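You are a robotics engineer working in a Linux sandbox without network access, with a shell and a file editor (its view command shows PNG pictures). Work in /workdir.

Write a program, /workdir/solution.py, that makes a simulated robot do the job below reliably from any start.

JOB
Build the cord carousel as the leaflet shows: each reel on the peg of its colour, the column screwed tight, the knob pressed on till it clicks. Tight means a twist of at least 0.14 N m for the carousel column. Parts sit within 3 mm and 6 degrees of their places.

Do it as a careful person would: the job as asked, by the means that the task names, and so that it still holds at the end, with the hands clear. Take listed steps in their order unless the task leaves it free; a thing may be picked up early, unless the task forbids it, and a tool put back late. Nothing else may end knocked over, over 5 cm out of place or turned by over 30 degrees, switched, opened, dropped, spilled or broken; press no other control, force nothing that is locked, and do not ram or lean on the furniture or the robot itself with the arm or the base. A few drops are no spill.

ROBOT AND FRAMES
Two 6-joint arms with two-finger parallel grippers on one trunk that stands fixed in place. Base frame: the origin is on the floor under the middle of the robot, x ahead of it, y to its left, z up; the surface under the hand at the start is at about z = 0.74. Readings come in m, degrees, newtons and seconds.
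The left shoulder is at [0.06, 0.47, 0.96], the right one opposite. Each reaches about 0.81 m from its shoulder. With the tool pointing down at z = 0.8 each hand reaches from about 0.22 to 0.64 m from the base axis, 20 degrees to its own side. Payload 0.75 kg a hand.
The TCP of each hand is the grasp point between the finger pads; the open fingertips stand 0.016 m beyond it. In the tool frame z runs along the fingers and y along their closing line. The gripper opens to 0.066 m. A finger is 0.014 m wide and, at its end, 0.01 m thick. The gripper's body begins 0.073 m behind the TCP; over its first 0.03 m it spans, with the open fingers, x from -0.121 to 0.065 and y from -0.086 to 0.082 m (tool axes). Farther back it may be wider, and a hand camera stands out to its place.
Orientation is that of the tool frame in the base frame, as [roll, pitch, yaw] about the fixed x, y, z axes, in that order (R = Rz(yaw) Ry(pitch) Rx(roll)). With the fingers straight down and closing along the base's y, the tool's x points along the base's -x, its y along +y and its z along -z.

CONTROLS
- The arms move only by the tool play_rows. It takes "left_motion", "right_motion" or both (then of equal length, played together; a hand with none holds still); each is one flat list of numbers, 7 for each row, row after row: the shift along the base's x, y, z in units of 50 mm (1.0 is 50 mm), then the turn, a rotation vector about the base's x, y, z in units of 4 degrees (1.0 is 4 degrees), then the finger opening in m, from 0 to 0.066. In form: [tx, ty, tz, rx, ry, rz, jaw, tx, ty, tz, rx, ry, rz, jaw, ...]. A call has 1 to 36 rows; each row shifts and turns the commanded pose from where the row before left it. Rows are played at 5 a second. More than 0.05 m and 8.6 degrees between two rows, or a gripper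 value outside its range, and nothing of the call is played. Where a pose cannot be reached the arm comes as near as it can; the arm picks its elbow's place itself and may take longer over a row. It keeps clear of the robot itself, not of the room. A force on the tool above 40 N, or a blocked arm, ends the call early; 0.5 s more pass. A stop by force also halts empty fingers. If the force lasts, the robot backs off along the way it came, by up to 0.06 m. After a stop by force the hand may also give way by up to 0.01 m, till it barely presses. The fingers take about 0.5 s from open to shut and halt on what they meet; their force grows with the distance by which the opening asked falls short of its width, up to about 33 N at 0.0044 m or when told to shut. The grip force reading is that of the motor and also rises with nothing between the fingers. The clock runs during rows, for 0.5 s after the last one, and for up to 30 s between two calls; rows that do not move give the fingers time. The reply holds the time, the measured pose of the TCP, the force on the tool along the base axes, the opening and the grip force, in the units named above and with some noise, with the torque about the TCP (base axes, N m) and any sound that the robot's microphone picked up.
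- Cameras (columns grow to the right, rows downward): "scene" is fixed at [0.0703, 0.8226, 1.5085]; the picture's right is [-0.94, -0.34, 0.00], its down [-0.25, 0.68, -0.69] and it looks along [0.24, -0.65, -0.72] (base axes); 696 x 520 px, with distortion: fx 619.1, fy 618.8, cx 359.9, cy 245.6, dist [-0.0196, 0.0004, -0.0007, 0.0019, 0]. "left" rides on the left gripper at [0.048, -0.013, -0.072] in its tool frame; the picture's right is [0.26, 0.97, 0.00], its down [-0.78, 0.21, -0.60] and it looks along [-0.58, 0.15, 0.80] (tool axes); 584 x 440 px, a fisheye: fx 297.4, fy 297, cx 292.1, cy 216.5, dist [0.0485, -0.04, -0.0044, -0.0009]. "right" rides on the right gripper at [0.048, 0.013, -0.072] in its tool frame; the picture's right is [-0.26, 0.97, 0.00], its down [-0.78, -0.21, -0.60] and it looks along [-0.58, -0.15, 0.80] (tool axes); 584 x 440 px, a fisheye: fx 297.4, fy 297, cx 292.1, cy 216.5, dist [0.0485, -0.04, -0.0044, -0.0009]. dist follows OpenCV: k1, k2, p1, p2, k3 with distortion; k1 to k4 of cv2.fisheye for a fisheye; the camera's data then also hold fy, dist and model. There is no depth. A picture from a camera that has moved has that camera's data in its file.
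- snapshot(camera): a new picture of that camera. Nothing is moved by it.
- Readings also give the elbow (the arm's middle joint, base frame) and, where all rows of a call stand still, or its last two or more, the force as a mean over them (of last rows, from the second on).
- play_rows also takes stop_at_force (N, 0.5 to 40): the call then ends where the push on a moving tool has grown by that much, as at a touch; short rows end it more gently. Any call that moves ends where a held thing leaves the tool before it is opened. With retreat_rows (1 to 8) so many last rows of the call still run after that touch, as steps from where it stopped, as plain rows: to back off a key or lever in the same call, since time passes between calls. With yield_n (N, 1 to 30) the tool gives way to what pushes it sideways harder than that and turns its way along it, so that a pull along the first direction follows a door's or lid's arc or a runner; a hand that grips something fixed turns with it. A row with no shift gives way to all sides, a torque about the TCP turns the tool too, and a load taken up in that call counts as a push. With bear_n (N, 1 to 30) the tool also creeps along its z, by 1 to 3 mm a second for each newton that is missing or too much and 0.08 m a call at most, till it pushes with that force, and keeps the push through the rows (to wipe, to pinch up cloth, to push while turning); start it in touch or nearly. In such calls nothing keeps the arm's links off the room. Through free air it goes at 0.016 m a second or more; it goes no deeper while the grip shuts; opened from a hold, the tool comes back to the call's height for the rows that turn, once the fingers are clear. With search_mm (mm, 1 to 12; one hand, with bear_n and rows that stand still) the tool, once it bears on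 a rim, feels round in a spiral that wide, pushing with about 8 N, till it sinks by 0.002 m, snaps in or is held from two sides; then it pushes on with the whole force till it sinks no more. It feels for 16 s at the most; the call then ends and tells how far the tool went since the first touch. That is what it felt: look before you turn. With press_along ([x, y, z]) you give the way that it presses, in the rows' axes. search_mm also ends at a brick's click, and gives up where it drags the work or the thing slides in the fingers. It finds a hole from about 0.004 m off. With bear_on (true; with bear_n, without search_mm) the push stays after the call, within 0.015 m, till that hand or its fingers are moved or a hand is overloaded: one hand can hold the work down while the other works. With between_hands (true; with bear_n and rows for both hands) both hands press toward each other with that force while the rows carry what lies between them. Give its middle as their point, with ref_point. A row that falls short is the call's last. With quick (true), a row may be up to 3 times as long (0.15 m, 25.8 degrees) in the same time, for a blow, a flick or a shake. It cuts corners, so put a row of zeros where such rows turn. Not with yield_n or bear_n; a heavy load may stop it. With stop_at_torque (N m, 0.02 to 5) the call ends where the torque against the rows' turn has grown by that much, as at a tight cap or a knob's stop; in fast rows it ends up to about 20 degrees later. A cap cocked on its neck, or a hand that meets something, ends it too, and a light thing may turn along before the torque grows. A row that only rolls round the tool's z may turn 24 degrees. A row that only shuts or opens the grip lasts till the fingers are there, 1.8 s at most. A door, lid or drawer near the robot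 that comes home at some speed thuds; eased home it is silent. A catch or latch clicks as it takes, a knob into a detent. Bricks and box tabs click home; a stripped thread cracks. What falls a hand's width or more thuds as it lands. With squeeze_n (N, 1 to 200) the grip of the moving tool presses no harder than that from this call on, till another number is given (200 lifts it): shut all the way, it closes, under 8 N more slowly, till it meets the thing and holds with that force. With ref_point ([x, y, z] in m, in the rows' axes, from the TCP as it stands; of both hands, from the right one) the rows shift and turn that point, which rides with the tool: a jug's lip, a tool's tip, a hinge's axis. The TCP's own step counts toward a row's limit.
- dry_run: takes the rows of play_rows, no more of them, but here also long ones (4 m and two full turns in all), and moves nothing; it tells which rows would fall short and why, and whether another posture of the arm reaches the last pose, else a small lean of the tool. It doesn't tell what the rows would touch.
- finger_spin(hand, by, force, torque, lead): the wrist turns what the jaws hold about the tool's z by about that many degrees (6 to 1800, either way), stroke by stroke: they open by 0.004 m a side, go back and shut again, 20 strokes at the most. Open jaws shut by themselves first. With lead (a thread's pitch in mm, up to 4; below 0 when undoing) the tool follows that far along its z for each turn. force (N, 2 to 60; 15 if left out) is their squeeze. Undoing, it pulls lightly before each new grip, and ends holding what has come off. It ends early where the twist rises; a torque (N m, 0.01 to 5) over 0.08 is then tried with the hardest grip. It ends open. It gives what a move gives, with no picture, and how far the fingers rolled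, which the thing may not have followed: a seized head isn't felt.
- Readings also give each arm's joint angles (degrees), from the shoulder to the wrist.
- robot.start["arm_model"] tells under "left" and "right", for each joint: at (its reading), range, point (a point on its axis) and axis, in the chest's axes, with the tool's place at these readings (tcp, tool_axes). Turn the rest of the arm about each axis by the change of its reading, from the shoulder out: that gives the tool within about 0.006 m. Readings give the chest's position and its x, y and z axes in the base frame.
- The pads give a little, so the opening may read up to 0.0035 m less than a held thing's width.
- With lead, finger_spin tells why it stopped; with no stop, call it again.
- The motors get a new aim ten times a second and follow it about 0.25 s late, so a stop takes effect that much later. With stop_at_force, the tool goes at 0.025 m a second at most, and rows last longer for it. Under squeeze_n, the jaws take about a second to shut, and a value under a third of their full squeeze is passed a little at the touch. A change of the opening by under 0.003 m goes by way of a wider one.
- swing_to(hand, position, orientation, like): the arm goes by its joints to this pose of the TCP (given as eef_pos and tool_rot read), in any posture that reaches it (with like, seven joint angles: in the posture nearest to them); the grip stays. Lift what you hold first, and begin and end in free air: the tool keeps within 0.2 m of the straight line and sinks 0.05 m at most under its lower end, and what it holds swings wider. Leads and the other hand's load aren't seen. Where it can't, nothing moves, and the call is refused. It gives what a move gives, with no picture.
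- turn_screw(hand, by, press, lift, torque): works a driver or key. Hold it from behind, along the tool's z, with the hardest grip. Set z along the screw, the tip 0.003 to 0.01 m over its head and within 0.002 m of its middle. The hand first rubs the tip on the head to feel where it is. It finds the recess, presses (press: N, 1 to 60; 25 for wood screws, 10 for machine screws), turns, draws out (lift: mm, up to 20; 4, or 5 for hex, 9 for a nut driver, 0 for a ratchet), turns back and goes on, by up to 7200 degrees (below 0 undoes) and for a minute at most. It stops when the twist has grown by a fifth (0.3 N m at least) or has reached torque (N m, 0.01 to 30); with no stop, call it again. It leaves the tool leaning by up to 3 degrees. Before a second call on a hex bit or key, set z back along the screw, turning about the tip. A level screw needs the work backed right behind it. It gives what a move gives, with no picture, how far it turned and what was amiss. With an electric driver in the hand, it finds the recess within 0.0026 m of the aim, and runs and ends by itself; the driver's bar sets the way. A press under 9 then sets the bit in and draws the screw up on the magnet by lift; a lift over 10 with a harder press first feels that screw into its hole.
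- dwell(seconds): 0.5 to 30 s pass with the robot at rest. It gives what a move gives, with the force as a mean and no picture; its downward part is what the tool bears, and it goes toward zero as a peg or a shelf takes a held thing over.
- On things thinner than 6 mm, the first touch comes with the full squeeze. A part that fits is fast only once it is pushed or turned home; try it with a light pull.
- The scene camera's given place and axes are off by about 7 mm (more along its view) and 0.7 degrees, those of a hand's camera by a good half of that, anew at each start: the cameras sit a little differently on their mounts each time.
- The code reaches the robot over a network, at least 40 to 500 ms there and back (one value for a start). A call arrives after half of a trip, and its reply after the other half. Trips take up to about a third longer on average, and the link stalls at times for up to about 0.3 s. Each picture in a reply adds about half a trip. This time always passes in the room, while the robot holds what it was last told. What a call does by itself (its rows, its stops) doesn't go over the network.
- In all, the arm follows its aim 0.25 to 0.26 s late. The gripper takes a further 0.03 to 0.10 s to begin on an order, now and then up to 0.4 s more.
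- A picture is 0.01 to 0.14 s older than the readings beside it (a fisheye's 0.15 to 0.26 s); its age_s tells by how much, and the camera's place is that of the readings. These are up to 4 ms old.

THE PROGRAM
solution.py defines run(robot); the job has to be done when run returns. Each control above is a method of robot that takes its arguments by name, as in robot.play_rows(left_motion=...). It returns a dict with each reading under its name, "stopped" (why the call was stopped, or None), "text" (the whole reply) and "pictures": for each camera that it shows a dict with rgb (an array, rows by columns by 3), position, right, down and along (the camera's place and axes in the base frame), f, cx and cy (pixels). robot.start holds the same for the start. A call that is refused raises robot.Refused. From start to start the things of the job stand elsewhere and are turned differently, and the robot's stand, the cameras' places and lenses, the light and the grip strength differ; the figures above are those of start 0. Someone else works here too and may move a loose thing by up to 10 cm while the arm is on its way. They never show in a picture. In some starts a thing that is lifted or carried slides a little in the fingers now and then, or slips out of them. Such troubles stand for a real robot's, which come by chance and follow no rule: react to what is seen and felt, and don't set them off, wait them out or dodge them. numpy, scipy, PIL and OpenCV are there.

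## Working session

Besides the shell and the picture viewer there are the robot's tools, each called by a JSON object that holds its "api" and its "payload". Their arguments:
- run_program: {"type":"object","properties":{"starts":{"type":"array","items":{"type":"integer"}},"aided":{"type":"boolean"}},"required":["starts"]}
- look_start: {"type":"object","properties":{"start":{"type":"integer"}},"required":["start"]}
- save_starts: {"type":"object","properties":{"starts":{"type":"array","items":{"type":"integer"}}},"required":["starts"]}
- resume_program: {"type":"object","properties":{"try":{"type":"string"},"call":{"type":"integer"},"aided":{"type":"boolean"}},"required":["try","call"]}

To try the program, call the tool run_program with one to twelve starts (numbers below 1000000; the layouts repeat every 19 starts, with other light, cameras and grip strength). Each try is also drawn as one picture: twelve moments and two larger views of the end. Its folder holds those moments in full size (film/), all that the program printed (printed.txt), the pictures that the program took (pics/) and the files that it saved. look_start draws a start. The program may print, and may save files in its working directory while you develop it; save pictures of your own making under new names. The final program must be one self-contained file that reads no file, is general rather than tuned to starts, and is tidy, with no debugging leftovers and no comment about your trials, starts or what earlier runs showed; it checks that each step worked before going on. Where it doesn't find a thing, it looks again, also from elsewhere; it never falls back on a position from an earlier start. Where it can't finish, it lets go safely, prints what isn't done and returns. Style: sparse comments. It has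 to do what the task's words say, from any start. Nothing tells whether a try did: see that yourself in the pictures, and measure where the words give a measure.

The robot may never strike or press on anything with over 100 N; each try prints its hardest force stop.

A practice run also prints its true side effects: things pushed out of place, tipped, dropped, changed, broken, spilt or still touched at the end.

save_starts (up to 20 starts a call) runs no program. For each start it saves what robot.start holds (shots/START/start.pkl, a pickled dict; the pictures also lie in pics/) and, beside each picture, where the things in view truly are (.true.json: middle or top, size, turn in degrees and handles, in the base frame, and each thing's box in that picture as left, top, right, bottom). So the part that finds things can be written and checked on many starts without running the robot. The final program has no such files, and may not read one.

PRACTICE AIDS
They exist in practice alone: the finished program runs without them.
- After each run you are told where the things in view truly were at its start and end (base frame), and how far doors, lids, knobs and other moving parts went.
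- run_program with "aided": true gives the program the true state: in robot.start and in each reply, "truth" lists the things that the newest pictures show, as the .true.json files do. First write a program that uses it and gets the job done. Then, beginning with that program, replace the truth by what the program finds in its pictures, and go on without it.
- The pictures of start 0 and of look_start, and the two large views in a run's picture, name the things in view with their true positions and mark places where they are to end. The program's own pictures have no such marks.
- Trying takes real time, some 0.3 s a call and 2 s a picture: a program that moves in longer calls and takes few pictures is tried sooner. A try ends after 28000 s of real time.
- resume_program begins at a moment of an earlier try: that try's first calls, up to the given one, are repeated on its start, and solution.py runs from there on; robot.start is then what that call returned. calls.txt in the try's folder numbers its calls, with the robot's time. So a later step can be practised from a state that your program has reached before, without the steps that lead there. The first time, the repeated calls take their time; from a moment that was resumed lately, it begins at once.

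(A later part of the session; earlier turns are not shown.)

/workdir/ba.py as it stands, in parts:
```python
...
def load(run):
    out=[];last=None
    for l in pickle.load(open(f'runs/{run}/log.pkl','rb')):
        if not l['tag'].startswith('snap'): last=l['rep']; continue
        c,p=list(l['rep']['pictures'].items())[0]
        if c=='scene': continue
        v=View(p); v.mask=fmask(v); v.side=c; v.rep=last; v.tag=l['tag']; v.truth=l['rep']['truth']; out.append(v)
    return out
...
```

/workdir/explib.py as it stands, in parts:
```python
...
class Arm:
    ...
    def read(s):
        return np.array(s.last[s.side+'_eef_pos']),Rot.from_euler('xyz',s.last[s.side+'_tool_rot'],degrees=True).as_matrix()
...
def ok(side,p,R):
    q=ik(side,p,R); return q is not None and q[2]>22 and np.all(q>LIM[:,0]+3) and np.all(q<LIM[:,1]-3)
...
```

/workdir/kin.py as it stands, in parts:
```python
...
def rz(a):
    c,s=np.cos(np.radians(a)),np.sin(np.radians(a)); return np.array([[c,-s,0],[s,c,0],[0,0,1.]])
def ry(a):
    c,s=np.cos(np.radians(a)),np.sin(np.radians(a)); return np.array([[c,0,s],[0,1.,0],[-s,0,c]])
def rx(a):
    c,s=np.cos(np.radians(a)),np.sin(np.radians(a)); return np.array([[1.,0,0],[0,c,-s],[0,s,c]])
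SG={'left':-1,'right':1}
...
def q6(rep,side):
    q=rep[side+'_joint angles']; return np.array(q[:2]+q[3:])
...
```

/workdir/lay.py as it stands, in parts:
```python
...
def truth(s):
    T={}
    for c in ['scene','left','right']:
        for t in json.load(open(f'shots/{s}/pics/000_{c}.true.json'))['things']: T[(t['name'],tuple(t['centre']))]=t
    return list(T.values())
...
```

View /workdir/v/a.png

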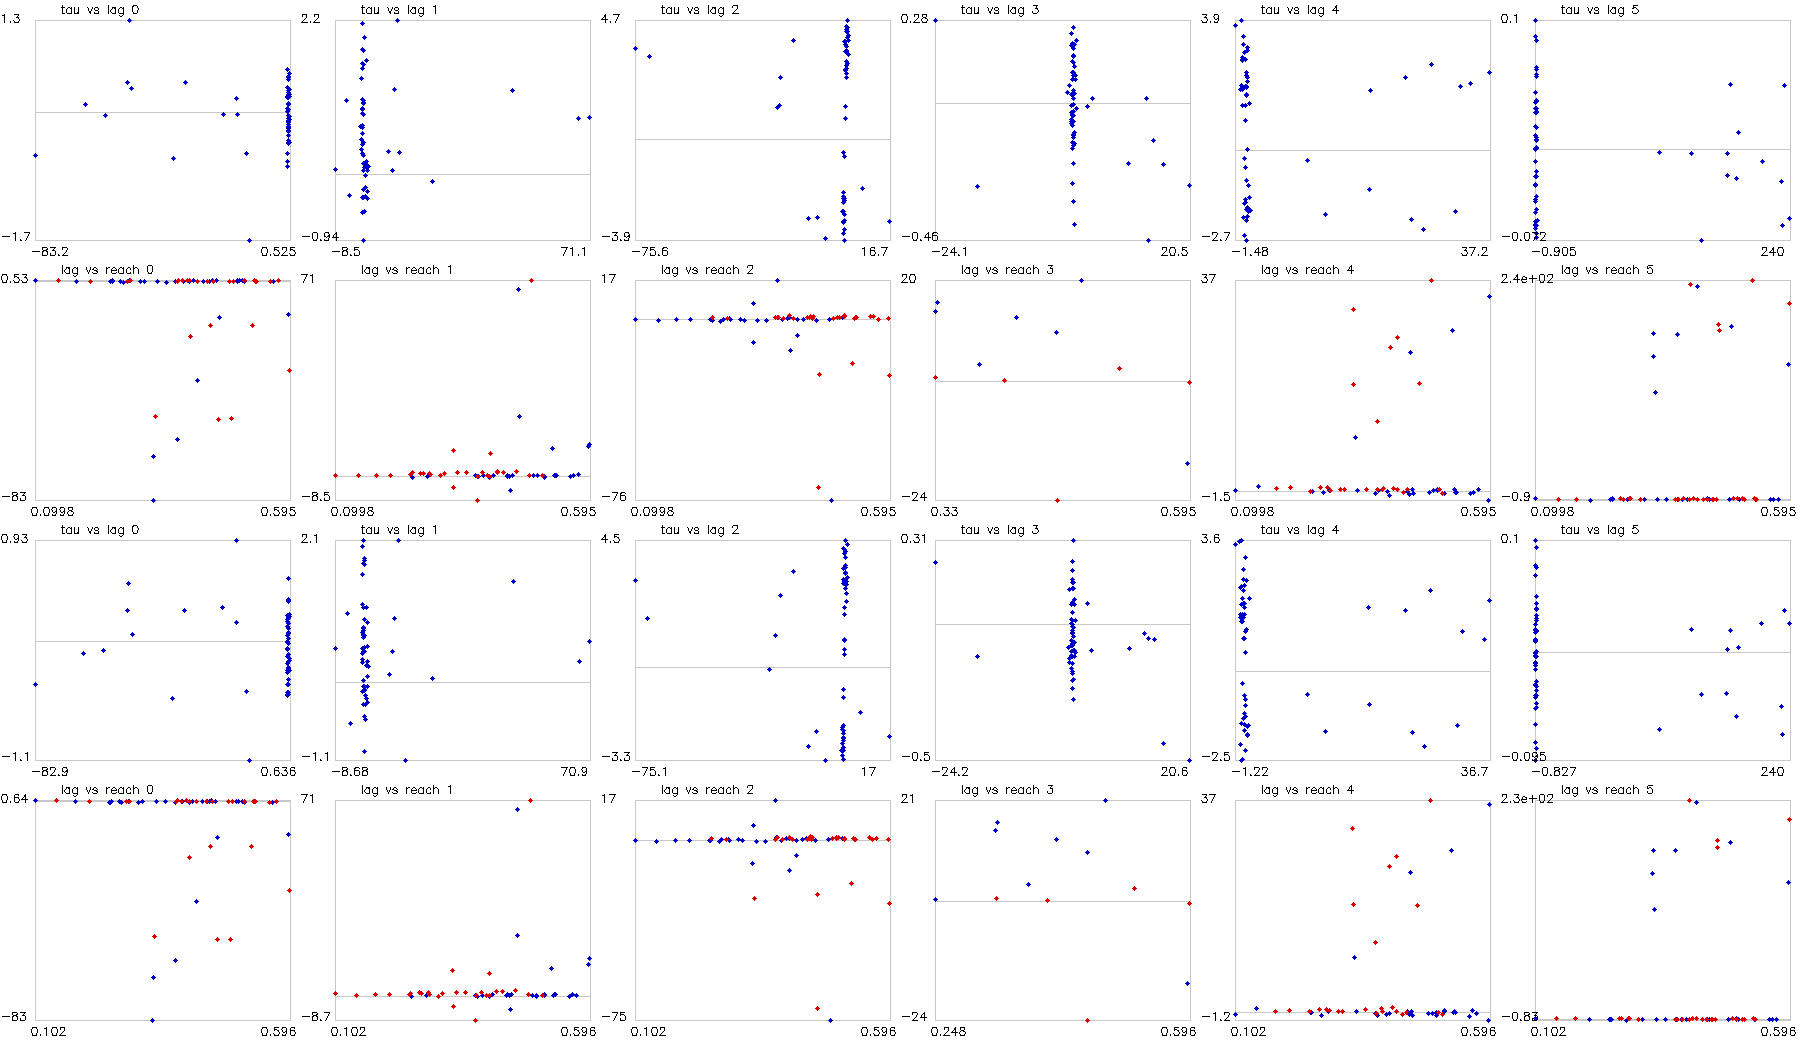

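```bash
cd /workdir; export OMP_NUM_THREADS=1; python - <<'E'
from kin import *
import pickle
np.set_printoptions(precision=2,suppress=True,linewidth=200)
from scipy.optimize import least_squares
for side in ('left','right'):
  D=[]
  for run in ('004_start0','004_start7','005_start0'):
    for l in pickle.load(open(f'runs/{run}/log.pkl','rb')):
        r=l['rep']
        if l['side']==side and side+'_eef_pos' in r: D.append((q6(r,side),np.array(r[side+'_eef_pos']),Rot.from_euler('xyz',r[side+'_tool_rot'],degrees=True).as_matrix()))
  def f(x):
    o=[];g=SG[side];x=x/1000
    for q,p0,R0 in D:
        R=rz(g*q[0])@ry(q[1]); p=np.array([0.06,-g*0.47,0.96])+x[:3]+R@[0.06+x[3],0,0.3+x[4]]
        R=R@ry(q[2]-90); p=p+R@[0.3+x[5],0,0]
        R=R@rx(g*q[3])@ry(q[4])@rx(g*q[5]); o.append((p+R@([.2,0,0]+x[6:9])-p0)*1000)
    return np.ravel(o)
  r=least_squares(f,np.zeros(9)); print(side,len(D),r.x,f(np.zeros(9)).reshape(-1,3).std(0),r.fun.reshape(-1,3).std(0))
s=pickle.load(open('shots/0/start.pkl','rb')); print(s['arm_model']['left'])
print({k:v for k,v in s['pictures']['left'].items() if k!='rgb'})
E
cat ba2.py | head -60
```

```text
left 207 [ 0.02 -0.04  0.16 -0.36 -0.09 -0.04 -0.19 -0.01  0.03] [0.23 0.28 0.33] [0.23 0.25 0.31]
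right 97 [-0.19 -0.05  0.23 -0.28 -0.06 -0.01 -0.16 -0.03  0.18] [0.25 0.26 0.34] [0.24 0.26 0.33]
{'at': [40.9, 9.13, 0.0, 88.86, 0.17, 82.93, 40.7], 'range': [[-175.0, 175.0], [-104.0, 70.0], [0.0, 0.0], [2.0, 178.0], [-175.0, 175.0], [-105.0, 126.0], [-175.0, 175.0]], 'point': [[0.06, 0.47, -0.048], [0.06, 0.47, 0.0], [0.06, 0.47, 0.0], [0.1404, 0.4004, 0.2868], [0.2901, 0.2707, 0.259], [0.365, 0.2059, 0.2451], [0.3635, 0.2067, 0.1404]], 'axis': [[0.0, 0.0, -1.0], [0.6547, 0.7559, 0.0], [0.0, 0.0, 0.0], [0.6547, 0.7559, 0.0], [-0.7486, 0.6483, 0.1389], [0.6544, 0.7562, -0.003], [0.0141, -0.0082, 0.9999]], 'slides': [False, False, False, False, False, False, False], 'tcp': [0.3623, 0.2075, 0.0454], 'tool_axes': [[-0.9999, 0.0021, 0.0133], [0.0022, 1.0, 0.0082], [-0.0133, 0.0082, -0.9999]]}
{'position': array([0.32, 0.19, 1.08]), 'right': array([-0.25,  0.97,  0.01]), 'down': array([0.78, 0.2 , 0.59]), 'along': array([ 0.57,  0.16, -0.81]), 'f': 297.4, 'cx': 292.1, 'cy': 216.5, 'fy': 297.0, 'dist': array([ 0.05, -0.04, -0.  , -0.  ]), 'model': 'fisheye', 'age_s': 0.22}
from ba import *
import scipy.sparse as sp, scipy.sparse.linalg as sl
# geometry as functions of named parameters (mm)
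PAR=dict(fR=77.6,f0=1,f1=12.5,fr=20,f2=21,sr=5.94,s1=53.23,s2=56.20,tr=3.87,s3=69.29,rR=17.91,rh=9.92,rb=6.72,LR=95.90,Lh=7.95,Lr=13.92,L2=23.99,Lb=6.26,SR=90.09,Sh=7.87,Sr=13.93,S2=23.91,Sb=6.11,pr=15.06,p1=29.67,pt=13.28,p2=33.83,PL=62.95,PS=63.12,eR=24.5,ec=24,e1=1.5,e2=44.5,eh=46,eb=16,cr=13.94,c1=44,cR=17.91,c2=49.95,c3=55.91,cp=5.93,c4=92,ct=4.58,c5=93.41,kr=12.59,k1=9.69,kR=16.63,k2=17.88,k3=35.15,kt=13.09,k4=41.15,k5=42.00)
def setgeo(p):
    class O: pass
    o=O(); o.__dict__.update(p)
    g=dict(foot=[(o.fR,o.f0),(o.fR,o.f1),(o.fr,o.f2),(o.sr,o.f2),(o.sr,o.s1),(o.tr,o.s2),(o.tr,o.s3-1),(o.tr-1,o.s3),(0,o.s3)],
     ring=[(o.rR,0),(o.rR,o.rh),(o.rb,o.rh)],
     large=[(o.LR,0),(o.LR,o.Lh),(o.Lr,o.Lh),(o.Lr,o.L2),(o.Lb,o.L2)],
     small=[(o.SR,0),(o.SR,o.Sh),(o.Sr,o.Sh),(o.Sr,o.S2),(o.Sb,o.S2)],
     peg=[(o.pr,o.Lh),(o.pr,o.p1),(o.pt,o.p2),(0,o.p2)],
     reel=[(o.eR,0),(o.eR,o.e1),(o.ec,o.e1),(o.ec,o.e2),(o.eR,o.e2),(o.eR,o.eh),(o.eb,o.eh)],
     column=[(o.cr,0),(o.cr,o.c1),(o.cR,o.c2),(o.cR,o.c3),(o.cp,o.c3),(o.cp,o.c4),(o.ct,o.c5),(0,o.c5)],
     knob=[(o.kr,0),(o.kr,o.k1),(o.kR,o.k2),(o.kR,o.k3),(o.kt,o.k4),(0,o.k5)])
    for k,v in g.items(): G[k]=np.array(v,float)/1000
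    PEGR['large']=o.PL/1000; PEGR['small']=o.PS/1000
def pts(v,D):
    P=np.zeros((len(D['S']),3))
    for (j,k),m in D['grp'].items():
        n,p=pieces(v.things[j]['kind'],v.things[j]['pos'],v.things[j]['yaw'])[k]; P[m]=points(G[n],D['S'][m])+p
    return P
def run(V,things,par,its,free=True):
    names=list(par); par0=dict(par)
    for rng in its:
        setgeo(par); nT=len(things); n=len(names)+3*nT+6*len(V); H=np.zeros((n,n)); b=np.zeros(n); allr=[]
        for iv,v in enumerate(V):
            D=gather(v,v.things,4); d,g=edges(v,D['uv'],D['n'],rng); ok=g>7
            D={k:x[ok] for k,x in D.items()}; d=d[ok]; g=g[ok]
            D['grp']={jk:(D['J']==jk[0])&(D['K']==jk[1]) for jk in set(zip(D['J'],D['K']))}
            dP=np.stack([((v.project(D['P']+1e-5*e)-D['uv'])*D['n']).sum(1)/1e-5 for e in np.eye(3)],1)
            J=np.zeros((len(d),n))
            if free:
              for i,k in enumerate(names):
                setgeo({**par,k:par[k]+1e-3}); J[:,i]=((pts(v,D)-D['P'])*dP).sum(1)/1e-3
              setgeo(par)
            for j,t in enumerate(v.things):
                m=D['J']==j; c=len(names)+3*t['id']; J[m,c:c+2]=dP[m,:2]/1000
                if t['kind'] in PEGR:
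                    m&=D['K']>0; a=np.radians(t['yaw']+72*(D['K'][m]-1)); J[m,c+2]=PEGR[t['kind']]*(-np.sin(a)*dP[m,0]+np.cos(a)*dP[m,1])*np.pi/180
            c=len(names)+3*nT+6*iv; J[:,c:c+3]=-dP/1000; J[:,c+3:c+6]=-np.cross(D['P']-v.p,dP)*np.pi/180
            w=np.minimum(g/25,1)/(1+(d/(rng/5))**2)/0.5**2
            H+=J.T@(J*w[:,None]); b+=J.T@(w*d); allr.append(d); v.res=np.median(abs(d)); v.D=D; v.d=d
            H[range(c,c+6),range(c,c+6)]+=[.05]*3+[.3]*3
        for i,k in enumerate(names): H[i,i]+=.3; b[i]+=.1*(par0[k]-par[k])
        for t in things:
            c=len(names)+3*t['id']; H[range(c,c+3),range(c,c+3)]+=[100,100,1]; b[c:c+2]+=100*(t['pos0']-t['pos'])[:2]*1000
        x=np.linalg.solve(H,b); sd=np.sqrt(np.diag(np.linalg.inv(H)))
        for i,k in enumerate(names): par[k]+=x[i]
        for t in things:
            c=len(names)+3*t['id']; t['pos']=t['pos']+np.r_[x[c:c+2],0]/1000; t['yaw']+=x[c+2]
        for iv,v in enumerate(V):
            c=len(names)+3*nT+6*iv; v.p=v.p+x[c:c+3]/1000; v.R=Rot.from_rotvec(x[c+3:c+6],degrees=True).as_matrix()@v.R; v.sd=sd[c:c+6]
        print(rng,np.median(abs(np.concatenate(allr))))
    setgeo(par); print(', '.join(f'{k}={par[k]:.2f}' for k in names))
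if __name__=='__main__':
    V=pickle.load(open('V.pkl','rb')); setgeo(PAR)
    th=start_things(0); sm=[t for t in th if t['kind']=='small'][0]; sm2=dict(sm,pos=np.array([0.532,-0.161,.74])); things=th+[sm2]
    for i,t in enumerate(things): t['id']=i; t['pos0']=t['pos'].copy()
    V=[v for i,v in enumerate(V) if i not in (29,30,31,32,33)]
```

```bash
mkdir -p /workdir/src; cd /workdir; export OMP_NUM_THREADS=1; cat > src/a_arm.py <<'E'
"""Builds the cord carousel with two soft arms and their hand cameras. Units: metres and degrees."""
import cv2
import numpy as np
from scipy.spatial.transform import Rotation

TABLE = 0.74
OPEN = 0.066
UP = np.array([0.0, 0.0, 1.0])
DOWN = np.diag([-1.0, 1.0, -1.0])
norm = np.linalg.norm


class Trouble(Exception):
    """A step did not work out."""


def rx(a):
    c, s = np.cos(np.radians(a)), np.sin(np.radians(a))
    return np.array([[1, 0, 0], [0, c, -s], [0, s, c]])


def ry(a):
    c, s = np.cos(np.radians(a)), np.sin(np.radians(a))
    return np.array([[c, 0, s], [0, 1, 0], [-s, 0, c]])


def rz(a):
    c, s = np.cos(np.radians(a)), np.sin(np.radians(a))
    return np.array([[c, -s, 0], [s, c, 0], [0, 0, 1]])


def turn(vector):
    return cv2.Rodrigues(np.radians(np.asarray(vector, float)))[0]


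def turn_of(R):
    return Rotation.from_matrix(R).as_rotvec(degrees=True)


def wrap(a, period=360):
    return (a + period / 2) % period - period / 2


def bearing(v):
    return np.degrees(np.arctan2(v[1], v[0]))


def tool(heading, tilt):
    """Fingers down and closing level, leaning outward by tilt toward heading."""
    return rz(heading) @ ry(-tilt) @ DOWN


# ---------------------------------------------------------------- arms

UPPER, OFFSET, FORE, HAND = 0.3, 0.0596, 0.3, 0.2
LIMITS = np.array([[-175, 175], [-104, 70], [2, 178], [-175, 175], [-105, 126], [-175, 175]])
FLANGE = ry(90)


class Arm:
    """Kinematics. The errors are joint zeros (6), base pose (6) and camera mount (6), in degrees and mm."""

    def __init__(self, side):
        self.side = side
        self.sign = 1 if side == "right" else -1
        self.shoulder = np.array([0.06, -0.47 * self.sign, 0.96])
        self.errors = np.zeros(18)
        self.mount = np.array([0.0483, 0.0129 * self.sign, -0.0721]), rz(90 + 14.85 * self.sign) @ rx(-36.67)

    def forward(self, q):
        R = rz(self.sign * q[0]) @ ry(q[1])
        p = self.shoulder + R @ [OFFSET, 0, UPPER]
        R = R @ ry(q[2] - 90)
        p = p + FORE * R[:, 0]
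        R = R @ rx(self.sign * q[3]) @ ry(q[4]) @ rx(self.sign * q[5])
        return p + HAND * R[:, 0], R @ FLANGE

    def inverse(self, p, R):
        w = p - HAND * R[:, 2] - self.shoulder
        upper, d = np.hypot(UPPER, OFFSET), norm(w)
        crook = np.degrees(np.arctan2(OFFSET, UPPER))
        at_shoulder = np.degrees(np.arccos(np.clip((upper**2 + d**2 - FORE**2) / (2 * upper * d), -1, 1)))
        at_elbow = np.degrees(np.arccos(np.clip((upper**2 + FORE**2 - d**2) / (2 * upper * FORE), -1, 1)))
        q1 = np.degrees(np.arctan2(np.hypot(w[0], w[1]), w[2])) - at_shoulder - crook
        q2 = 180 - at_elbow + crook
        M = (rz(bearing(w)) @ ry(q1 + q2 - 90)).T @ R @ FLANGE.T
        q3, q4, q5 = np.degrees([np.arctan2(M[1, 0], -M[2, 0]), np.arccos(np.clip(M[0, 0], -1, 1)),
                                 np.arctan2(M[0, 1], M[0, 2])])
        return np.array([self.sign * bearing(w), q1, q2, self.sign * q3, q4, self.sign * q5])

    def pose(self, q, errors=None):
        """Where the tool truly is at these joint readings."""
        e = self.errors if errors is None else errors
        p, R = self.forward(q + e[:6])
        B = turn(e[9:12])
        return B @ (p - self.shoulder) + self.shoulder + e[6:9] / 1000, B @ R

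    def joints(self, p, R):
        """The joint readings at which the tool truly is at this pose."""
        e = self.errors
        B = turn(e[9:12])
        return self.inverse(B.T @ (p - self.shoulder - e[6:9] / 1000) + self.shoulder, B.T @ R) - e[:6]

    def lens(self, errors=None):
        e = self.errors if errors is None else errors
        return self.mount[0] + e[12:15] / 1000, turn(e[15:18]) @ self.mount[1]

    def camera(self, q, errors=None):
        p, R = self.pose(q, errors)
        place, axes = self.lens(errors)
        return p + R @ place, R @ axes

    def slack(self, p, R):
        """Degrees left to the nearest joint limit, straight elbow or straight wrist."""
        q = self.joints(p, R)
        return min((q - LIMITS[:, 0]).min() - 5, (LIMITS[:, 1] - q).min() - 5,
                   q[2] - 28, q[2] + self.errors[2] - 26, q[4] - 15)

    def heading(self, p):
        return bearing(np.asarray(p)[:2] - self.shoulder[:2])
E
cat > design.py <<'E'
import sys; exec(open('src/a_arm.py').read())
from lay import truth
np.set_printoptions(precision=2,suppress=True,linewidth=200)
side=sys.argv[1]; A=Arm(side); rng=np.random.default_rng(int(sys.argv[2]))
M=np.ones((440,584),np.uint8)
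cv2.fillPoly(M,[np.array([(205,135),(0,180),(0,440),(85,440),(205,175)]),np.array([(388,182),(370,210),(395,440),(584,440),(584,280),(480,265)])],0)
if side=='right': M=M[:,::-1]
yy,xx=np.mgrid[:440,:584]; M=M&(np.hypot(xx-292,yy-216)<290); M=cv2.erode(M.astype(np.uint8),np.ones((25,25)),borderValue=0)
def proj(P,p,R):
    X=(P-p)@R; r=np.hypot(X[:,0],X[:,1]); return X[:,:2]/r[:,None]*np.arctan2(r,X[:,2])[:,None]*300+[292,216]
def vis(P,p,R):
    u=proj(P,p,R).astype(int); ok=(u[:,0]>=0)&(u[:,0]<584)&(u[:,1]>=0)&(u[:,1]<440); ok[ok]=M[u[ok,1],u[ok,0]]>0
    d=P-p; return ok&(norm(d,axis=1)<.45)&(-d[:,2]/norm(d,axis=1)>.5)
g=np.array([(x,y,.765) for x in np.arange(.2,.69,.04) for y in (np.arange(-.04,.65,.04) if side=='left' else np.arange(-.44,.13,.04))])
scenes=[]
for s in (0,3,9,16):
    P=[]
    for t in truth(s):
        c=np.array(t['centre']); r=t['size'][0]/2
        P.append(np.array([[c[0]+r*np.cos(a),c[1]+r*np.sin(a),t['foot_top_z'][1] if r<.05 else .75] for a in (0,2.1,4.2)]))
    scenes.append(np.array(P))
PRI=np.array([1.5,1.5,2,4,3,3]+[5]*3+[.4]*3+[3]*3+[.4]*3)
def info(q):
    p,R=A.camera(q); C=[A.camera(q,np.eye(18)[i]*1e-3) for i in range(18)]; Jc=np.array([np.r_[(a-p)*1000,turn_of(b@R.T)]/1e-3 for a,b in C]).T
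    out=[]
    for S in scenes:
        n=len(S); P=S.reshape(-1,3); v=vis(P,p,R); u=proj(P,p,R)
        dP=np.stack([(proj(P+e*1e-6,p,R)-u)/1e-3 for e in np.eye(3)],2)
        J=np.zeros((len(P),2,24+2*n)); c=np.concatenate([-dP,-np.cross((P-p)[:,None]*1000,dP)*np.pi/180],2)
        J[:,:,:18]=c@Jc; J[:,:,-6:]=c
        for i in range(len(P)): J[i,:,18+i//3*2:20+i//3*2]=dP[i,:,:2]
        J=J[v].reshape(-1,24+2*n); H=J.T@J/.25**2; H[-6:,-6:]+=np.diag(1/np.array([.2]*3+[.05]*3)**2)
        out.append(H[:-6,:-6]-H[:-6,-6:]@np.linalg.solve(H[-6:,-6:],H[-6:,:-6]))
    return out,vis(g,p,R)
W=[]
while len(W)<40:
    p=np.array([rng.uniform(.25,.6),-A.sign*rng.uniform(-.15,.45 if side=='left' else .3),rng.uniform(.76,.9)]); R=tool(A.heading(p)+rng.uniform(-40,40),rng.choice([0,15,30]))
    if A.slack(p,R)>0:
        q=A.joints(p,R); W.append(np.array([np.r_[(a-p)*1000,turn_of(b@R.T)[:2]*2]/1e-3 for a,b in (A.pose(q,np.eye(18)[i]*1e-3) for i in range(18))]).T)
W=np.vstack(W)
C=[]
while len(C)<500:
    p=np.array([rng.uniform(.18,.52),-A.sign*rng.uniform(-.08,.55),rng.uniform(.89,1.02)]).round(2); h=int(rng.uniform(-8,8))*10; t=int(rng.uniform(-5,8))*5
    R=tool(A.heading(p)+h,t)
    if A.slack(p,R)>8 and (t>=-10 or p[2]>.95) and (t<=25 or p[2]>.9) and norm((p-A.shoulder)[:2])>.2 and A.joints(p,R)[4]>30: C.append((p,h,t,*info(A.joints(p,R))))
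def cost(sel,pr=False):
    e=[]
    for k,S in enumerate(scenes):
        H=sum(C[i][3][k] for i in sel); H=H+np.diag(np.r_[1/PRI**2,[100]*2,[1e-4]*(len(H)-20)]); H[20,20]+=100
        V=np.linalg.inv(H)[:18,:18]; e.append(np.sqrt(np.einsum('ij,jk,ik',W,V,W)/40))
    n=sum(C[i][4].astype(int) for i in sel)
    if pr: print(np.array(e),np.bincount(n),np.sqrt(np.diag(V)))
    return np.mean(e)+6*np.mean(np.maximum(0,2-n))+1.5*np.mean(np.maximum(0,3-n))
sel=list(rng.choice(len(C),11,replace=False))
for it in range(3):
    for k in range(len(sel)): sel[k]=min(range(len(C)),key=lambda i:cost(sel[:k]+[i]+sel[k+1:]))
cost(sel,True); print([(*map(float,C[i][0]),C[i][1],C[i][2]) for i in sorted(sel,key=lambda i:abs(C[i][0][1]))])
E
python design.py left 0 & python design.py right 0; wait
```

```text
[0.72 0.72 0.75 0.91] [  0   0  19 116  67  29   3] [0.39 0.19 0.1  0.04 0.09 0.4  0.61 0.52 0.78 0.11 0.13 0.39 0.42 0.48 0.44 0.05 0.08 0.39]
[(0.31, 0.03, 0.99, 50, -15), (0.46, 0.05, 0.97, 70, 25), (0.39, 0.14, 0.96, -40, 25), (0.45, 0.18, 0.96, -60, 30), (0.3, 0.19, 0.93, 40, -10), (0.46, 0.34, 1.0, 0, -20), (0.26, 0.38, 0.99, 0, -20), (0.29, 0.4, 0.99, 0, -10), (0.44, 0.43, 0.95, 30, 35), (0.46, 0.43, 0.97, 10, 35), (0.49, 0.44, 0.99, 30, -20)]
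[0.81 0.88 0.71 0.73] [ 0  0  7 58 71 39 19  1] [0.39 0.15 0.09 0.04 0.08 0.4  0.49 0.44 0.77 0.1  0.09 0.39 0.23 0.4  0.35 0.04 0.05 0.39]
[(0.26, 0.0, 0.99, -40, -10), (0.36, 0.0, 0.95, 40, 20), (0.42, -0.08, 0.96, -70, 25), (0.37, -0.11, 0.91, 70, -10), (0.5, -0.12, 0.99, -30, 20), (0.44, -0.14, 0.97, 40, 35), (0.5, -0.21, 0.98, 10, -10), (0.18, -0.22, 0.95, 0, -10), (0.31, -0.23, 0.99, -30, -15), (0.42, -0.26, 0.98, -70, -10), (0.41, -0.35, 0.99, -10, -15)]
```

```bash
cd /workdir; export OMP_NUM_THREADS=1; cat > src/b_hand.py <<'E'


class Hand(Arm):
    """Moves an arm to true poses. The command leads each joint by what gravity and friction hold it back."""

    def __init__(self, robot, side):
        super().__init__(side)
        self.robot = robot
        self.jaw = OPEN
        self.aim = None
        self.held = None
        self.learned = np.zeros((2, 6))
        self.read(robot.start)

    def read(self, reply):
        self.reply = reply
        R = Rotation.from_euler("xyz", reply[self.side + "_tool_rot"], degrees=True).as_matrix()
        self.q = self.inverse(np.array(reply[self.side + "_eef_pos"]), R)
        self.p, self.R = self.pose(self.q)
        self.opening = reply[self.side + "_opening"]

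    def lags(self, q):
        """Reading minus command of each joint while it turns backward and forward."""
        forearm = FORE * np.sin(np.radians(q[1] + q[2]))
        reach = forearm + OFFSET * np.cos(np.radians(q[1])) + UPPER * np.sin(np.radians(q[1]))
        sag = np.array([0, 2.9 * reach - 0.3, 1.4 * forearm, 0, 0.05, 0])
        friction = np.array([0.1, 0.1 + 1.5 * reach, 0.42, 0.2, 0.22, 0.2])
        return np.array([sag + friction, sag - friction]) + self.learned

    def resync(self):
        """Gives the arm a known command again. Only in free air."""
        p, R = self.forward(self.q - self.lags(self.q).mean(0))
        angles = Rotation.from_matrix(R).as_euler("xyz", degrees=True)
        self.read(self.robot.swing_to(hand=self.side, position=p.tolist(), orientation=angles.tolist()))
        self.aim = p, R

    def play(self, aims, **options):
        rows, (p0, R0) = [], self.aim
        for p, R in aims:
            n = int(max(norm(p - p0) / 0.049, norm(turn_of(R @ R0.T)) / 8.5)) + 1
            rows += [[*(p - p0) / 0.05 / n, *turn_of(R @ R0.T) / 4 / n, self.jaw]] * n
            p0, R0 = p, R
        for k in range(0, len(rows), 36):
            motion = {self.side + "_motion": np.ravel(rows[k:k + 36]).tolist()}
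            self.read(self.robot.play_rows(**motion, **options))
            if self.reply["stopped"] or "out of reach" in self.reply["text"]:
                self.aim = self.forward(self.q - self.lags(self.q).mean(0))
                return False
        self.aim = p0, R0
        return True

    def follow(self, poses, rest=0, free=True, **options):
        """Plays true poses, one a row."""
        q0, aims = self.q, []
        lag = self.q - self.inverse(*self.aim)
        travel = np.zeros(6)
        for pose in poses:
            q = self.joints(*pose)
            step = q - q0
            back, forth = self.lags(q)
            share = np.clip(abs(step) / 0.04 - 0.25, 0, 1)
            lag = lag + share * (np.where(step > 0, forth, back) - lag)
            travel = np.where(step * travel > 0, travel, 0) + step
            aims.append(self.forward(q - lag))
            q0 = q
        done = self.play(aims + aims[-1:] * rest, **options)
        if done and free:
            for j in np.flatnonzero(abs(travel) > 0.05):
                way, miss = int(travel[j] > 0), np.clip(self.q[j] - q0[j], -0.6, 0.6)
                self.learned[way, j] += 0.5 * miss
                self.learned[1 - way, j] += 0.2 * miss
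        return done

    def path(self, start, end, step, arc=False):
        """Poses from start to end, along a line or round the shoulder, easing in and out."""
        (p0, R0), (p1, R1) = start, end
        swing = wrap(self.heading(p1) - self.heading(p0)) if arc else 0
        near = rz(-swing) @ (p1 - self.shoulder) + self.shoulder
        spin = turn_of(R0.T @ rz(-swing) @ R1)
        length = np.hypot(norm(near - p0), np.radians(swing) * norm((p0 + near)[:2] / 2 - self.shoulder[:2]))
        n = int(1.3 * max(length / step, norm(spin) / 7, norm(turn_of(R0.T @ R1)) / 7)) + 1
        poses = []
        for t in np.arange(1, n + 1) / n:
            t = 0.4 * t + 0.6 * t * t * (3 - 2 * t)
            Z = rz(t * swing)
            poses.append((Z @ (p0 + t * (near - p0) - self.shoulder) + self.shoulder, Z @ R0 @ turn(t * spin)))
        return poses

    def move(self, p, R=None, step=0.04, arc=False, **options):
        end = np.asarray(p, float), self.R if R is None else R
        return self.follow(self.path((self.p, self.R), end, step, arc), **options)

    def settle(self, p, R, point, tolerance, tries=4):
        """Corrects until a point that rides with the tool is within tolerance of its aim, seen from above."""
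        for k in range(tries + 1):
            miss = self.p + self.R @ point - p - R @ point
            if k == tries or (norm(miss[:2]) < tolerance and abs(miss[2]) < 0.001 + tolerance):
                return norm(miss[:2])
            self.follow([(p, R)], rest=1)
E
cat > src/d_views.py <<'E'

# x, y, z of the tool, its heading beyond the arm's own, its tilt
SURVEY = {
    "right": [(0.26, 0.0, 0.99, -40, -10), (0.36, 0.0, 0.95, 40, 20), (0.44, -0.14, 0.97, 40, 35),
              (0.37, -0.11, 0.91, 70, -10), (0.5, -0.21, 0.98, 10, -10), (0.5, -0.12, 0.99, -30, 20),
              (0.42, -0.08, 0.96, -70, 25), (0.42, -0.26, 0.98, -70, -10), (0.31, -0.23, 0.99, -30, -15),
              (0.18, -0.22, 0.95, 0, -10), (0.41, -0.35, 0.99, -10, -15)],
    "left": [(0.3, 0.19, 0.93, 40, -10), (0.31, 0.03, 0.99, 50, -15), (0.46, 0.05, 0.97, 70, 25),
             (0.39, 0.14, 0.96, -40, 25), (0.45, 0.18, 0.96, -60, 30), (0.46, 0.34, 1.0, 0, -20),
             (0.49, 0.44, 0.99, 30, -20), (0.44, 0.43, 0.95, 30, 35), (0.46, 0.43, 0.95, -30, 15),
             (0.29, 0.4, 0.99, -20, -10), (0.26, 0.46, 0.99, 10, -20)],
}
E
cat > dev.py <<'E'

import pickle, time, traceback
np.set_printoptions(precision=2,suppress=True,linewidth=200)
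LOG=[]
class Spy:
    def __init__(s,r): s.r=r; s.start=r.start; s.Refused=r.Refused; LOG.append(('start',{},r.start))
    def __getattr__(s,n):
        def f(**k):
            x=getattr(s.r,n)(**k); LOG.append((n,k,x)); return x
        return f
def dump():
    out=[]
    for e in LOG:
        if isinstance(e[2],dict) and e[2].get('pictures'):
            e=(e[0],e[1],dict(e[2],pictures={c:{**p,'rgb':cv2.imencode('.png',p['rgb'])[1]} for c,p in e[2]['pictures'].items()}))
        out.append(e)
    pickle.dump(out,open('log.pkl','wb'))
E
cat > x1.py <<'E'
def run(robot):
    robot=Spy(robot); H={s:Hand(robot,s) for s in ('left','right')}
    try:
        for h in H.values(): h.resync()
        h=H['left']; p=np.array([.3,.5,1.0]); h.move(p,tool(h.heading(p),0),arc=True)
        for s in ('right','left'):
            h=H[s]
            for x,y,z,a,t in SURVEY[s]:
                p=np.array([x,y,z]); R=tool(h.heading(p)+a,t); ok=h.move(p,R,arc=True,rest=2)
                LOG.append(('view',dict(side=s,p=p,R=R,q=h.q,ok=ok,learned=h.learned.copy()),None))
                if not ok: print('stopped',h.reply['text'][:300]); h.resync()
                robot.snapshot(camera=s)
            p=np.array([.3,-.5*h.sign,1.0]); h.move(p,tool(h.heading(p),0),arc=True)
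        rng=np.random.default_rng(0); h=H['left']
        for k in range(6):
            p=np.array([rng.uniform(.33,.46),rng.uniform(0.05,.2),.88]); R=tool(h.heading(p)+rng.uniform(-30,30),rng.choice([0,20]))
            if h.slack(p,R)<0: continue
            h.move(p+[0,0,.06],R,arc=True); o=[]
            h.move(p+[0,0,.02],R,step=.01); o.append(h.p-p-[0,0,.02])
            h.move(p,R,step=.004); o.append(h.p-p)
            for i in range(3): h.follow([(p,R)],rest=1); o.append(h.p-p)
            h.move(p-[0,0,.012],R,step=.003); o.append(h.p-p+[0,0,.012])
            LOG.append(('fine',dict(o=np.array(o)@rz(h.heading(p))*1000,learned=h.learned.copy()),None))
            h.move(p+[0,0,.06],R)
    finally: dump()
E
cat src/a_arm.py src/b_hand.py src/d_views.py dev.py x1.py > solution.py; python -c "import solution"
```

```text
(no output)
```

{"api": "run_program", "payload": {"starts": [0,3,17], "aided": true}}

```text
start 0: the program ran to its end; ended at 194 s after 97 calls; force stops 0; side effects: none; picture: runs/006_start0/film.png
truly, at the start (base frame, m): carousel foot middle [0.386, 0.118, 0.775], turned -91.0 degrees; thrust ring middle [0.475, 0.237, 0.745], turned -86.0 degrees; large turntable middle [0.496, 0.386, 0.757], turned -86.0 degrees; satin cord reel middle [0.257, -0.069, 0.763], turned -79.0 degrees; satin cord reel middle [0.278, 0.247, 0.763], turned -69.0 degrees; satin cord reel middle [0.241, 0.457, 0.763], turned 102.0 degrees; satin cord reel middle [0.314, -0.225, 0.763], turned -141.0 degrees; satin cord reel middle [0.345, 0.37, 0.763], turned 70.0 degrees; small turntable middle [0.486, -0.126, 0.757], turned -5.0 degrees; satin cord reel middle [0.26, 0.082, 0.763], turned -88.0 degrees; satin cord reel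 middle [0.41, 0.541, 0.763], turned 147.0 degrees; satin cord reel middle [0.261, 0.161, 0.763], turned 89.0 degrees; satin cord reel middle [0.261, 0.327, 0.763], turned 13.0 degrees; satin cord reel middle [0.341, -0.077, 0.763], turned 74.0 degrees; carousel column middle [0.553, 0.215, 0.787], turned -92.0 degrees; carousel knob middle [0.594, 0.096, 0.761], turned -56.0 degrees
truly, at the end (base frame, m): carousel foot middle [0.386, 0.118, 0.775], turned -91.0 degrees; thrust ring middle [0.475, 0.237, 0.745], turned -86.0 degrees; large turntable middle [0.496, 0.386, 0.757], turned -86.0 degrees; satin cord reel middle [0.257, -0.069, 0.763], turned -79.0 degrees; satin cord reel middle [0.278, 0.247, 0.763], turned -69.0 degrees; satin cord reel middle [0.241, 0.457, 0.763], turned 102.0 degrees; satin cord reel middle [0.314, -0.225, 0.763], turned -141.0 degrees; satin cord reel middle [0.345, 0.37, 0.763], turned 70.0 degrees; small turntable middle [0.486, -0.126, 0.757], turned -5.0 degrees; satin cord reel middle [0.26, 0.082, 0.763], turned -88.0 degrees; satin cord reel middle [0.41, 0.541, 0.763], turned 147.0 degrees; satin cord reel middle [0.261, 0.161, 0.763], turned 89.0 degrees; satin cord reel middle [0.261, 0.327, 0.763], turned 13.0 degrees; satin cord reel middle [0.341, -0.077, 0.763], turned 74.0 degrees; carousel column middle [0.553, 0.215, 0.787], turned -92.0 degrees; carousel knob middle [0.594, 0.096, 0.761], turned -56.0 degrees

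start 3: the program ran to its end; ended at 157 s after 97 calls; force stops 0; side effects: none; picture: runs/006_start3/film.png
truly, at the start (base frame, m): carousel foot middle [0.423, 0.195, 0.775], turned -101.0 degrees; thrust ring middle [0.638, 0.338, 0.745], turned 92.0 degrees; large turntable middle [0.592, 0.509, 0.757], turned 175.0 degrees; satin cord reel middle [0.401, -0.062, 0.763], turned -85.0 degrees; satin cord reel middle [0.26, 0.199, 0.763], turned -25.0 degrees; satin cord reel middle [0.359, 0.491, 0.763], turned -58.0 degrees; satin cord reel middle [0.324, -0.173, 0.763], turned -105.0 degrees; satin cord reel middle [0.441, 0.431, 0.763], turned -5.0 degrees; small turntable middle [0.535, -0.058, 0.757], turned 90.0 degrees; satin cord reel middle [0.337, 0.055, 0.763], turned -78.0 degrees; satin cord reel middle [0.351, 0.605, 0.763], turned 15.0 degrees; satin cord reel middle [0.445, -0.239, 0.763], turned -167.0 degrees; satin cord reel middle [0.297, 0.389, 0.763], turned 0.0 degrees; satin cord reel middle [0.314, -0.074, 0.763], turned -35.0 degrees; carousel column middle [0.446, 0.326, 0.787], turned 95.0 degrees; carousel knob middle [0.642, 0.144, 0.761], turned 45.0 degrees
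truly, at the end (base frame, m): carousel foot middle [0.423, 0.195, 0.775], turned -101.0 degrees; thrust ring middle [0.638, 0.338, 0.745], turned 92.0 degrees; large turntable middle [0.592, 0.509, 0.757], turned 175.0 degrees; satin cord reel middle [0.401, -0.062, 0.763], turned -85.0 degrees; satin cord reel middle [0.26, 0.199, 0.763], turned -25.0 degrees; satin cord reel middle [0.359, 0.491, 0.763], turned -58.0 degrees; satin cord reel middle [0.324, -0.173, 0.763], turned -105.0 degrees; satin cord reel middle [0.441, 0.431, 0.763], turned -5.0 degrees; small turntable middle [0.535, -0.058, 0.757], turned 90.0 degrees; satin cord reel middle [0.337, 0.055, 0.763], turned -78.0 degrees; satin cord reel middle [0.351, 0.605, 0.763], turned 15.0 degrees; satin cord reel middle [0.445, -0.239, 0.763], turned -167.0 degrees; satin cord reel middle [0.297, 0.389, 0.763], turned 0.0 degrees; satin cord reel middle [0.314, -0.074, 0.763], turned -35.0 degrees; carousel column middle [0.446, 0.326, 0.787], turned 95.0 degrees; carousel knob middle [0.642, 0.144, 0.761], turned 45.0 degrees

start 17: the program ran to its end; ended at 151 s after 97 calls; force stops 0; side effects: none; picture: runs/006_start17/film.png
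truly, at the start (base frame, m): carousel foot middle [0.492, 0.017, 0.775], turned -95.0 degrees; thrust ring middle [0.624, 0.042, 0.745], turned -154.0 degrees; large turntable middle [0.578, 0.241, 0.757], turned -72.0 degrees; satin cord reel middle [0.356, -0.161, 0.763], turned -74.0 degrees; satin cord reel middle [0.348, 0.168, 0.763], turned 88.0 degrees; satin cord reel middle [0.406, 0.357, 0.763], turned 71.0 degrees; satin cord reel middle [0.496, -0.284, 0.763], turned 35.0 degrees; satin cord reel middle [0.365, 0.457, 0.763], turned -107.0 degrees; small turntable middle [0.644, -0.188, 0.757], turned 1.0 degrees; satin cord reel middle [0.356, -0.036, 0.763], turned 133.0 degrees; satin cord reel middle [0.542, 0.449, 0.763], turned 123.0 degrees; satin cord reel middle [0.436, -0.173, 0.763], turned 21.0 degrees; satin cord reel middle [0.367, 0.277, 0.763], turned 32.0 degrees; satin cord reel middle [0.409, -0.253, 0.763], turned -9.0 degrees; carousel column middle [0.326, 0.102, 0.787], turned -159.0 degrees; carousel knob middle [0.412, 0.199, 0.761], turned 29.0 degrees
truly, at the end (base frame, m): carousel foot middle [0.492, 0.017, 0.775], turned -95.0 degrees; thrust ring middle [0.624, 0.042, 0.745], turned -154.0 degrees; large turntable middle [0.578, 0.241, 0.757], turned -72.0 degrees; satin cord reel middle [0.356, -0.161, 0.763], turned -74.0 degrees; satin cord reel middle [0.348, 0.168, 0.763], turned 88.0 degrees; satin cord reel middle [0.406, 0.357, 0.763], turned 71.0 degrees; satin cord reel middle [0.496, -0.284, 0.763], turned 35.0 degrees; satin cord reel middle [0.365, 0.457, 0.763], turned -107.0 degrees; small turntable middle [0.644, -0.188, 0.757], turned 1.0 degrees; satin cord reel middle [0.356, -0.036, 0.763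], turned 133.0 degrees; satin cord reel middle [0.542, 0.449, 0.763], turned 123.0 degrees; satin cord reel middle [0.436, -0.173, 0.763], turned 21.0 degrees; satin cord reel middle [0.367, 0.277, 0.763], turned 32.0 degrees; satin cord reel middle [0.409, -0.253, 0.763], turned -9.0 degrees; carousel column middle [0.326, 0.102, 0.787], turned -159.0 degrees; carousel knob middle [0.412, 0.199, 0.761], turned 29.0 degrees
```

```bash
cd /workdir; export OMP_NUM_THREADS=1; cat > l1.py <<'E'
import pickle,sys,numpy as np
exec(open('src/a_arm.py').read())
np.set_printoptions(precision=1,suppress=True,linewidth=200)
for run in sys.argv[1:]:
    L=pickle.load(open(f'runs/{run}/log.pkl','rb'))
    for n,k,r in L:
        if n=='view' and run==sys.argv[1]:
            p,R=Arm(k['side']).pose(k['q']); print(k['side'],k['ok'],(p-k['p'])*1000,turn_of(R@k['R'].T))
        if n=='fine': print(*k['o'])
    print(k['learned'].round(2) if 'learned' in k else [k for n,k,r in L if n=='fine'][-1]['learned']*10)
E
python l1.py 006_start0 006_start3 006_start17
```

```text
right True [ 0.4 -0.2 -0.6] [-0.  -0.   0.2]
right True [-0.4 -0.1 -0.7] [-0.4 -0.1 -0.4]
right True [ 1.2 -0.7 -1.3] [-0.1  0.2 -0.1]
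right True [-0.6  0.2  0.2] [-0.3  0.1  0.2]
right True [-0.7  0.9  0.9] [0.4 0.1 0.1]
right True [ 0.5 -0.5  0.1] [ 0.1 -0.1  0.1]
right True [-0.3 -0.9 -1.1] [ 0.   0.3 -0.2]
right True [0.4 0.2 0.9] [ 0.2 -0.4 -0. ]
right True [ 0.7 -0.9  0.6] [-0.2  0.1  0.1]
right True [ 0.   0.2 -0.2] [ 0.1 -0.3  0.2]
right True [0.5 0.2 0. ] [-0.   0.1 -0.1]
left True [-1.3 -0.1 -0.9] [ 0.  -0.   0.2]
left True [-0.2  0.6 -0.3] [-0.  -0.1  0.1]
left True [-0.2 -2.2  0. ] [-0.2  0.  -0.3]
left True [-1.3  1.  -1.5] [0.5 0.4 0.1]
left True [ 0.1  0.4 -0.4] [ 0.1 -0.2  0. ]
left True [-0.1  0.1 -0.1] [-0.  -0.1 -0.2]
left True [ 0.9 -0.3 -0.1] [-0.  -0.1  0.3]
left True [-0.3  1.7 -1. ] [0.  0.  0.3]
left True [-0.3 -0.8 -0.7] [-0.2  0.3 -0.1]
left True [1.  0.9 1.1] [-0.2  0.1 -0. ]
left True [-0.2 -0.4  0.5] [ 0.  -0.1  0.1]
[ 0.1 -1.5 -0.7] [-0.4 -0.2 -1.1] [0.  0.1 0.4] [-0.6  0.3 -0.1] [-0.5  0.9  0.4] [ 0.5 -0.2 -0.3]
[ 0.1  0.8 -0.8] [0.2 0.2 0.8] [ 0.  -0.4 -1.1] [-0.2 -0.4 -1. ] [ 0.  -0.7  0.6] [0.6 0.6 1. ]
[ 0.  -0.1 -0.4] [ 0.2  0.6 -0.4] [ 0.8 -0.3  1.2] [-0.4 -0.1  0.3] [ 0.   0.4 -1.1] [-0.4 -0.8 -0.9]
[-0.   0.4 -0.6] [-0.1  0.6 -0.5] [-0.   0.1 -0.8] [-0.3  0.1 -0.9] [-0.5 -0.1 -0.1] [-0.6 -0.5  0.1]
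[-0.1 -0.2  0. ] [-0.3 -0.4  0.3] [-0.4 -0.1 -1.2] [-0.3  0.2 -0.4] [1.  0.3 2.8] [ 0.1  1.2 -0.6]
[ 0.3  1.1 -0.9] [ 0.  -1.   0.7] [-0.3  0.4  0. ] [-0.2 -0.7 -1.3] [ 0.4 -0.4  1. ] [-1.  -0.4 -0.5]
[[-0.4  1.8  0.   0.5  0.1 -5.2]
 [-2.1  0.8  0.   1.8  2.8 -2.7]]
[-0.1 -0.5 -1.3] [-1.1 -0.4 -1.2] [ 0.4 -1.5  0. ] [ 0.9 -0.  -0.2] [ 0.5 -0.1  0.8] [-1.3  0.1 -0.7]
[-1.2  0.4 -1.7] [ 0.1 -0.   0.6] [ 0.1 -1.2  0.3] [ 0.7 -1.1  0.1] [-0.  -1.2  0. ] [ 0.5  0.5 -1.4]
[-1.1  0.1 -1.1] [0.7 0.1 0.9] [-0.2 -0.1 -0.8] [-0.5  0.3  0.4] [-0.4 -0.1  1.3] [-2.7  1.7 -2.3]
[-0.1  1.2 -1.6] [ 0.8  0.7 -0.4] [-0.7  0.1 -0.9] [ 0.8 -2.1  1. ] [-1.6 -0.3 -0.8] [0.5 0.1 0.5]
[ 1.8 -0.4  1.1] [-0.1  0.7  0.3] [-0.6 -0.4  2.2] [2.4 1.1 2. ] [-0.3  1.  -1.1] [-0.6 -1.9 -1.8]
[-0.1  0.9 -2.2] [ 0.3 -0.5 -0.5] [-1.2 -1.2 -1.4] [5.3 0.1 4.5] [ 1.2 -0.3  0.2] [-1.6 -0.2 -0.4]
[[ 0.3  2.1  4.5  0.  -2.4 -2.5]
 [-1.   2.   0.5  1.4 -3.6 -1.9]]
[-1.2  1.2 -2. ] [-0.5  0.6 -1. ] [-0.3 -0.9 -1.1] [ 0.5 -0.5  0.7] [ 0.1 -0.3  0.9] [ 0.5 -0.2 -1.5]
[-0.3 -0.1 -1.2] [-0.9 -0.  -0.3] [-1.1  0.6 -0.2] [0.6 1.3 0.8] [0.7 0.9 0.8] [-0.3 -0.8 -0.3]
[-0.4 -0.7 -1. ] [-0.9  0.5  0.5] [-0.4  0.5  0.7] [0.7 0.5 0.7] [-1.6 -1.1 -1.8] [-0.6  0.2 -2.4]
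[ 0.4  0.5 -0.2] [0.2 0.5 0.5] [-0.5  0.8 -0.8] [ 0.6 -0.4  1.4] [-0.2 -0.3 -0.4] [-1.7 -0.2 -0.2]
[ 1.4 -0.9 -0.3] [ 0.8 -0.7  0.2] [ 0.  -0.6 -1.4] [ 0.1 -0.4  1.9] [-0.3 -0.6  0.7] [-1.   1.2  0. ]
[ 0.5  0.4 -1.5] [ 0.7  0.9 -0.1] [ 0.  -1.7 -0.9] [0.3 0.7 1. ] [0.3 1.1 0.2] [-0.6  1.1  0.6]
[[ 2.5 -0.3  2.6 -2.3 -2.7  0.9]
 [ 1.2 -0.5  2.9  0.8 -1.6  2.4]]
```

```bash
cd /workdir; export OMP_NUM_THREADS=1; python - <<'E'
s=open('x1.py').read()
i=s.index("        rng=np"); j=s.index("    finally")
s=s[:i]+'''        rng=np.random.default_rng(int(abs(robot.start['truth'][0]['centre'][0])*1e4)); h=H['left']
        p=np.array([.42,.12,.9]); h.move(p,tool(h.heading(p),0),arc=True); c0=h.inverse(*h.aim); d=np.zeros(6); mid=c0+(h.q-c0-h.lags(h.q).mean(0))
        for k in range(24):
            d=.5*d+rng.normal(size=6)*[.2,.8,.45,.25,.3,.25]; q0=h.q; c=h.inverse(*h.aim); h.play([h.forward(mid+d)]*2)
            LOG.append(('step',dict(q0=q0,c0=c,c=mid+d,q=h.q,lags=h.lags(h.q)),None))
'''+s[j:]
open('x1.py','w').write(s)
E
cat src/a_arm.py src/b_hand.py src/d_views.py dev.py x1.py > solution.py; python -c "import solution"
```

```text
(no output)
```

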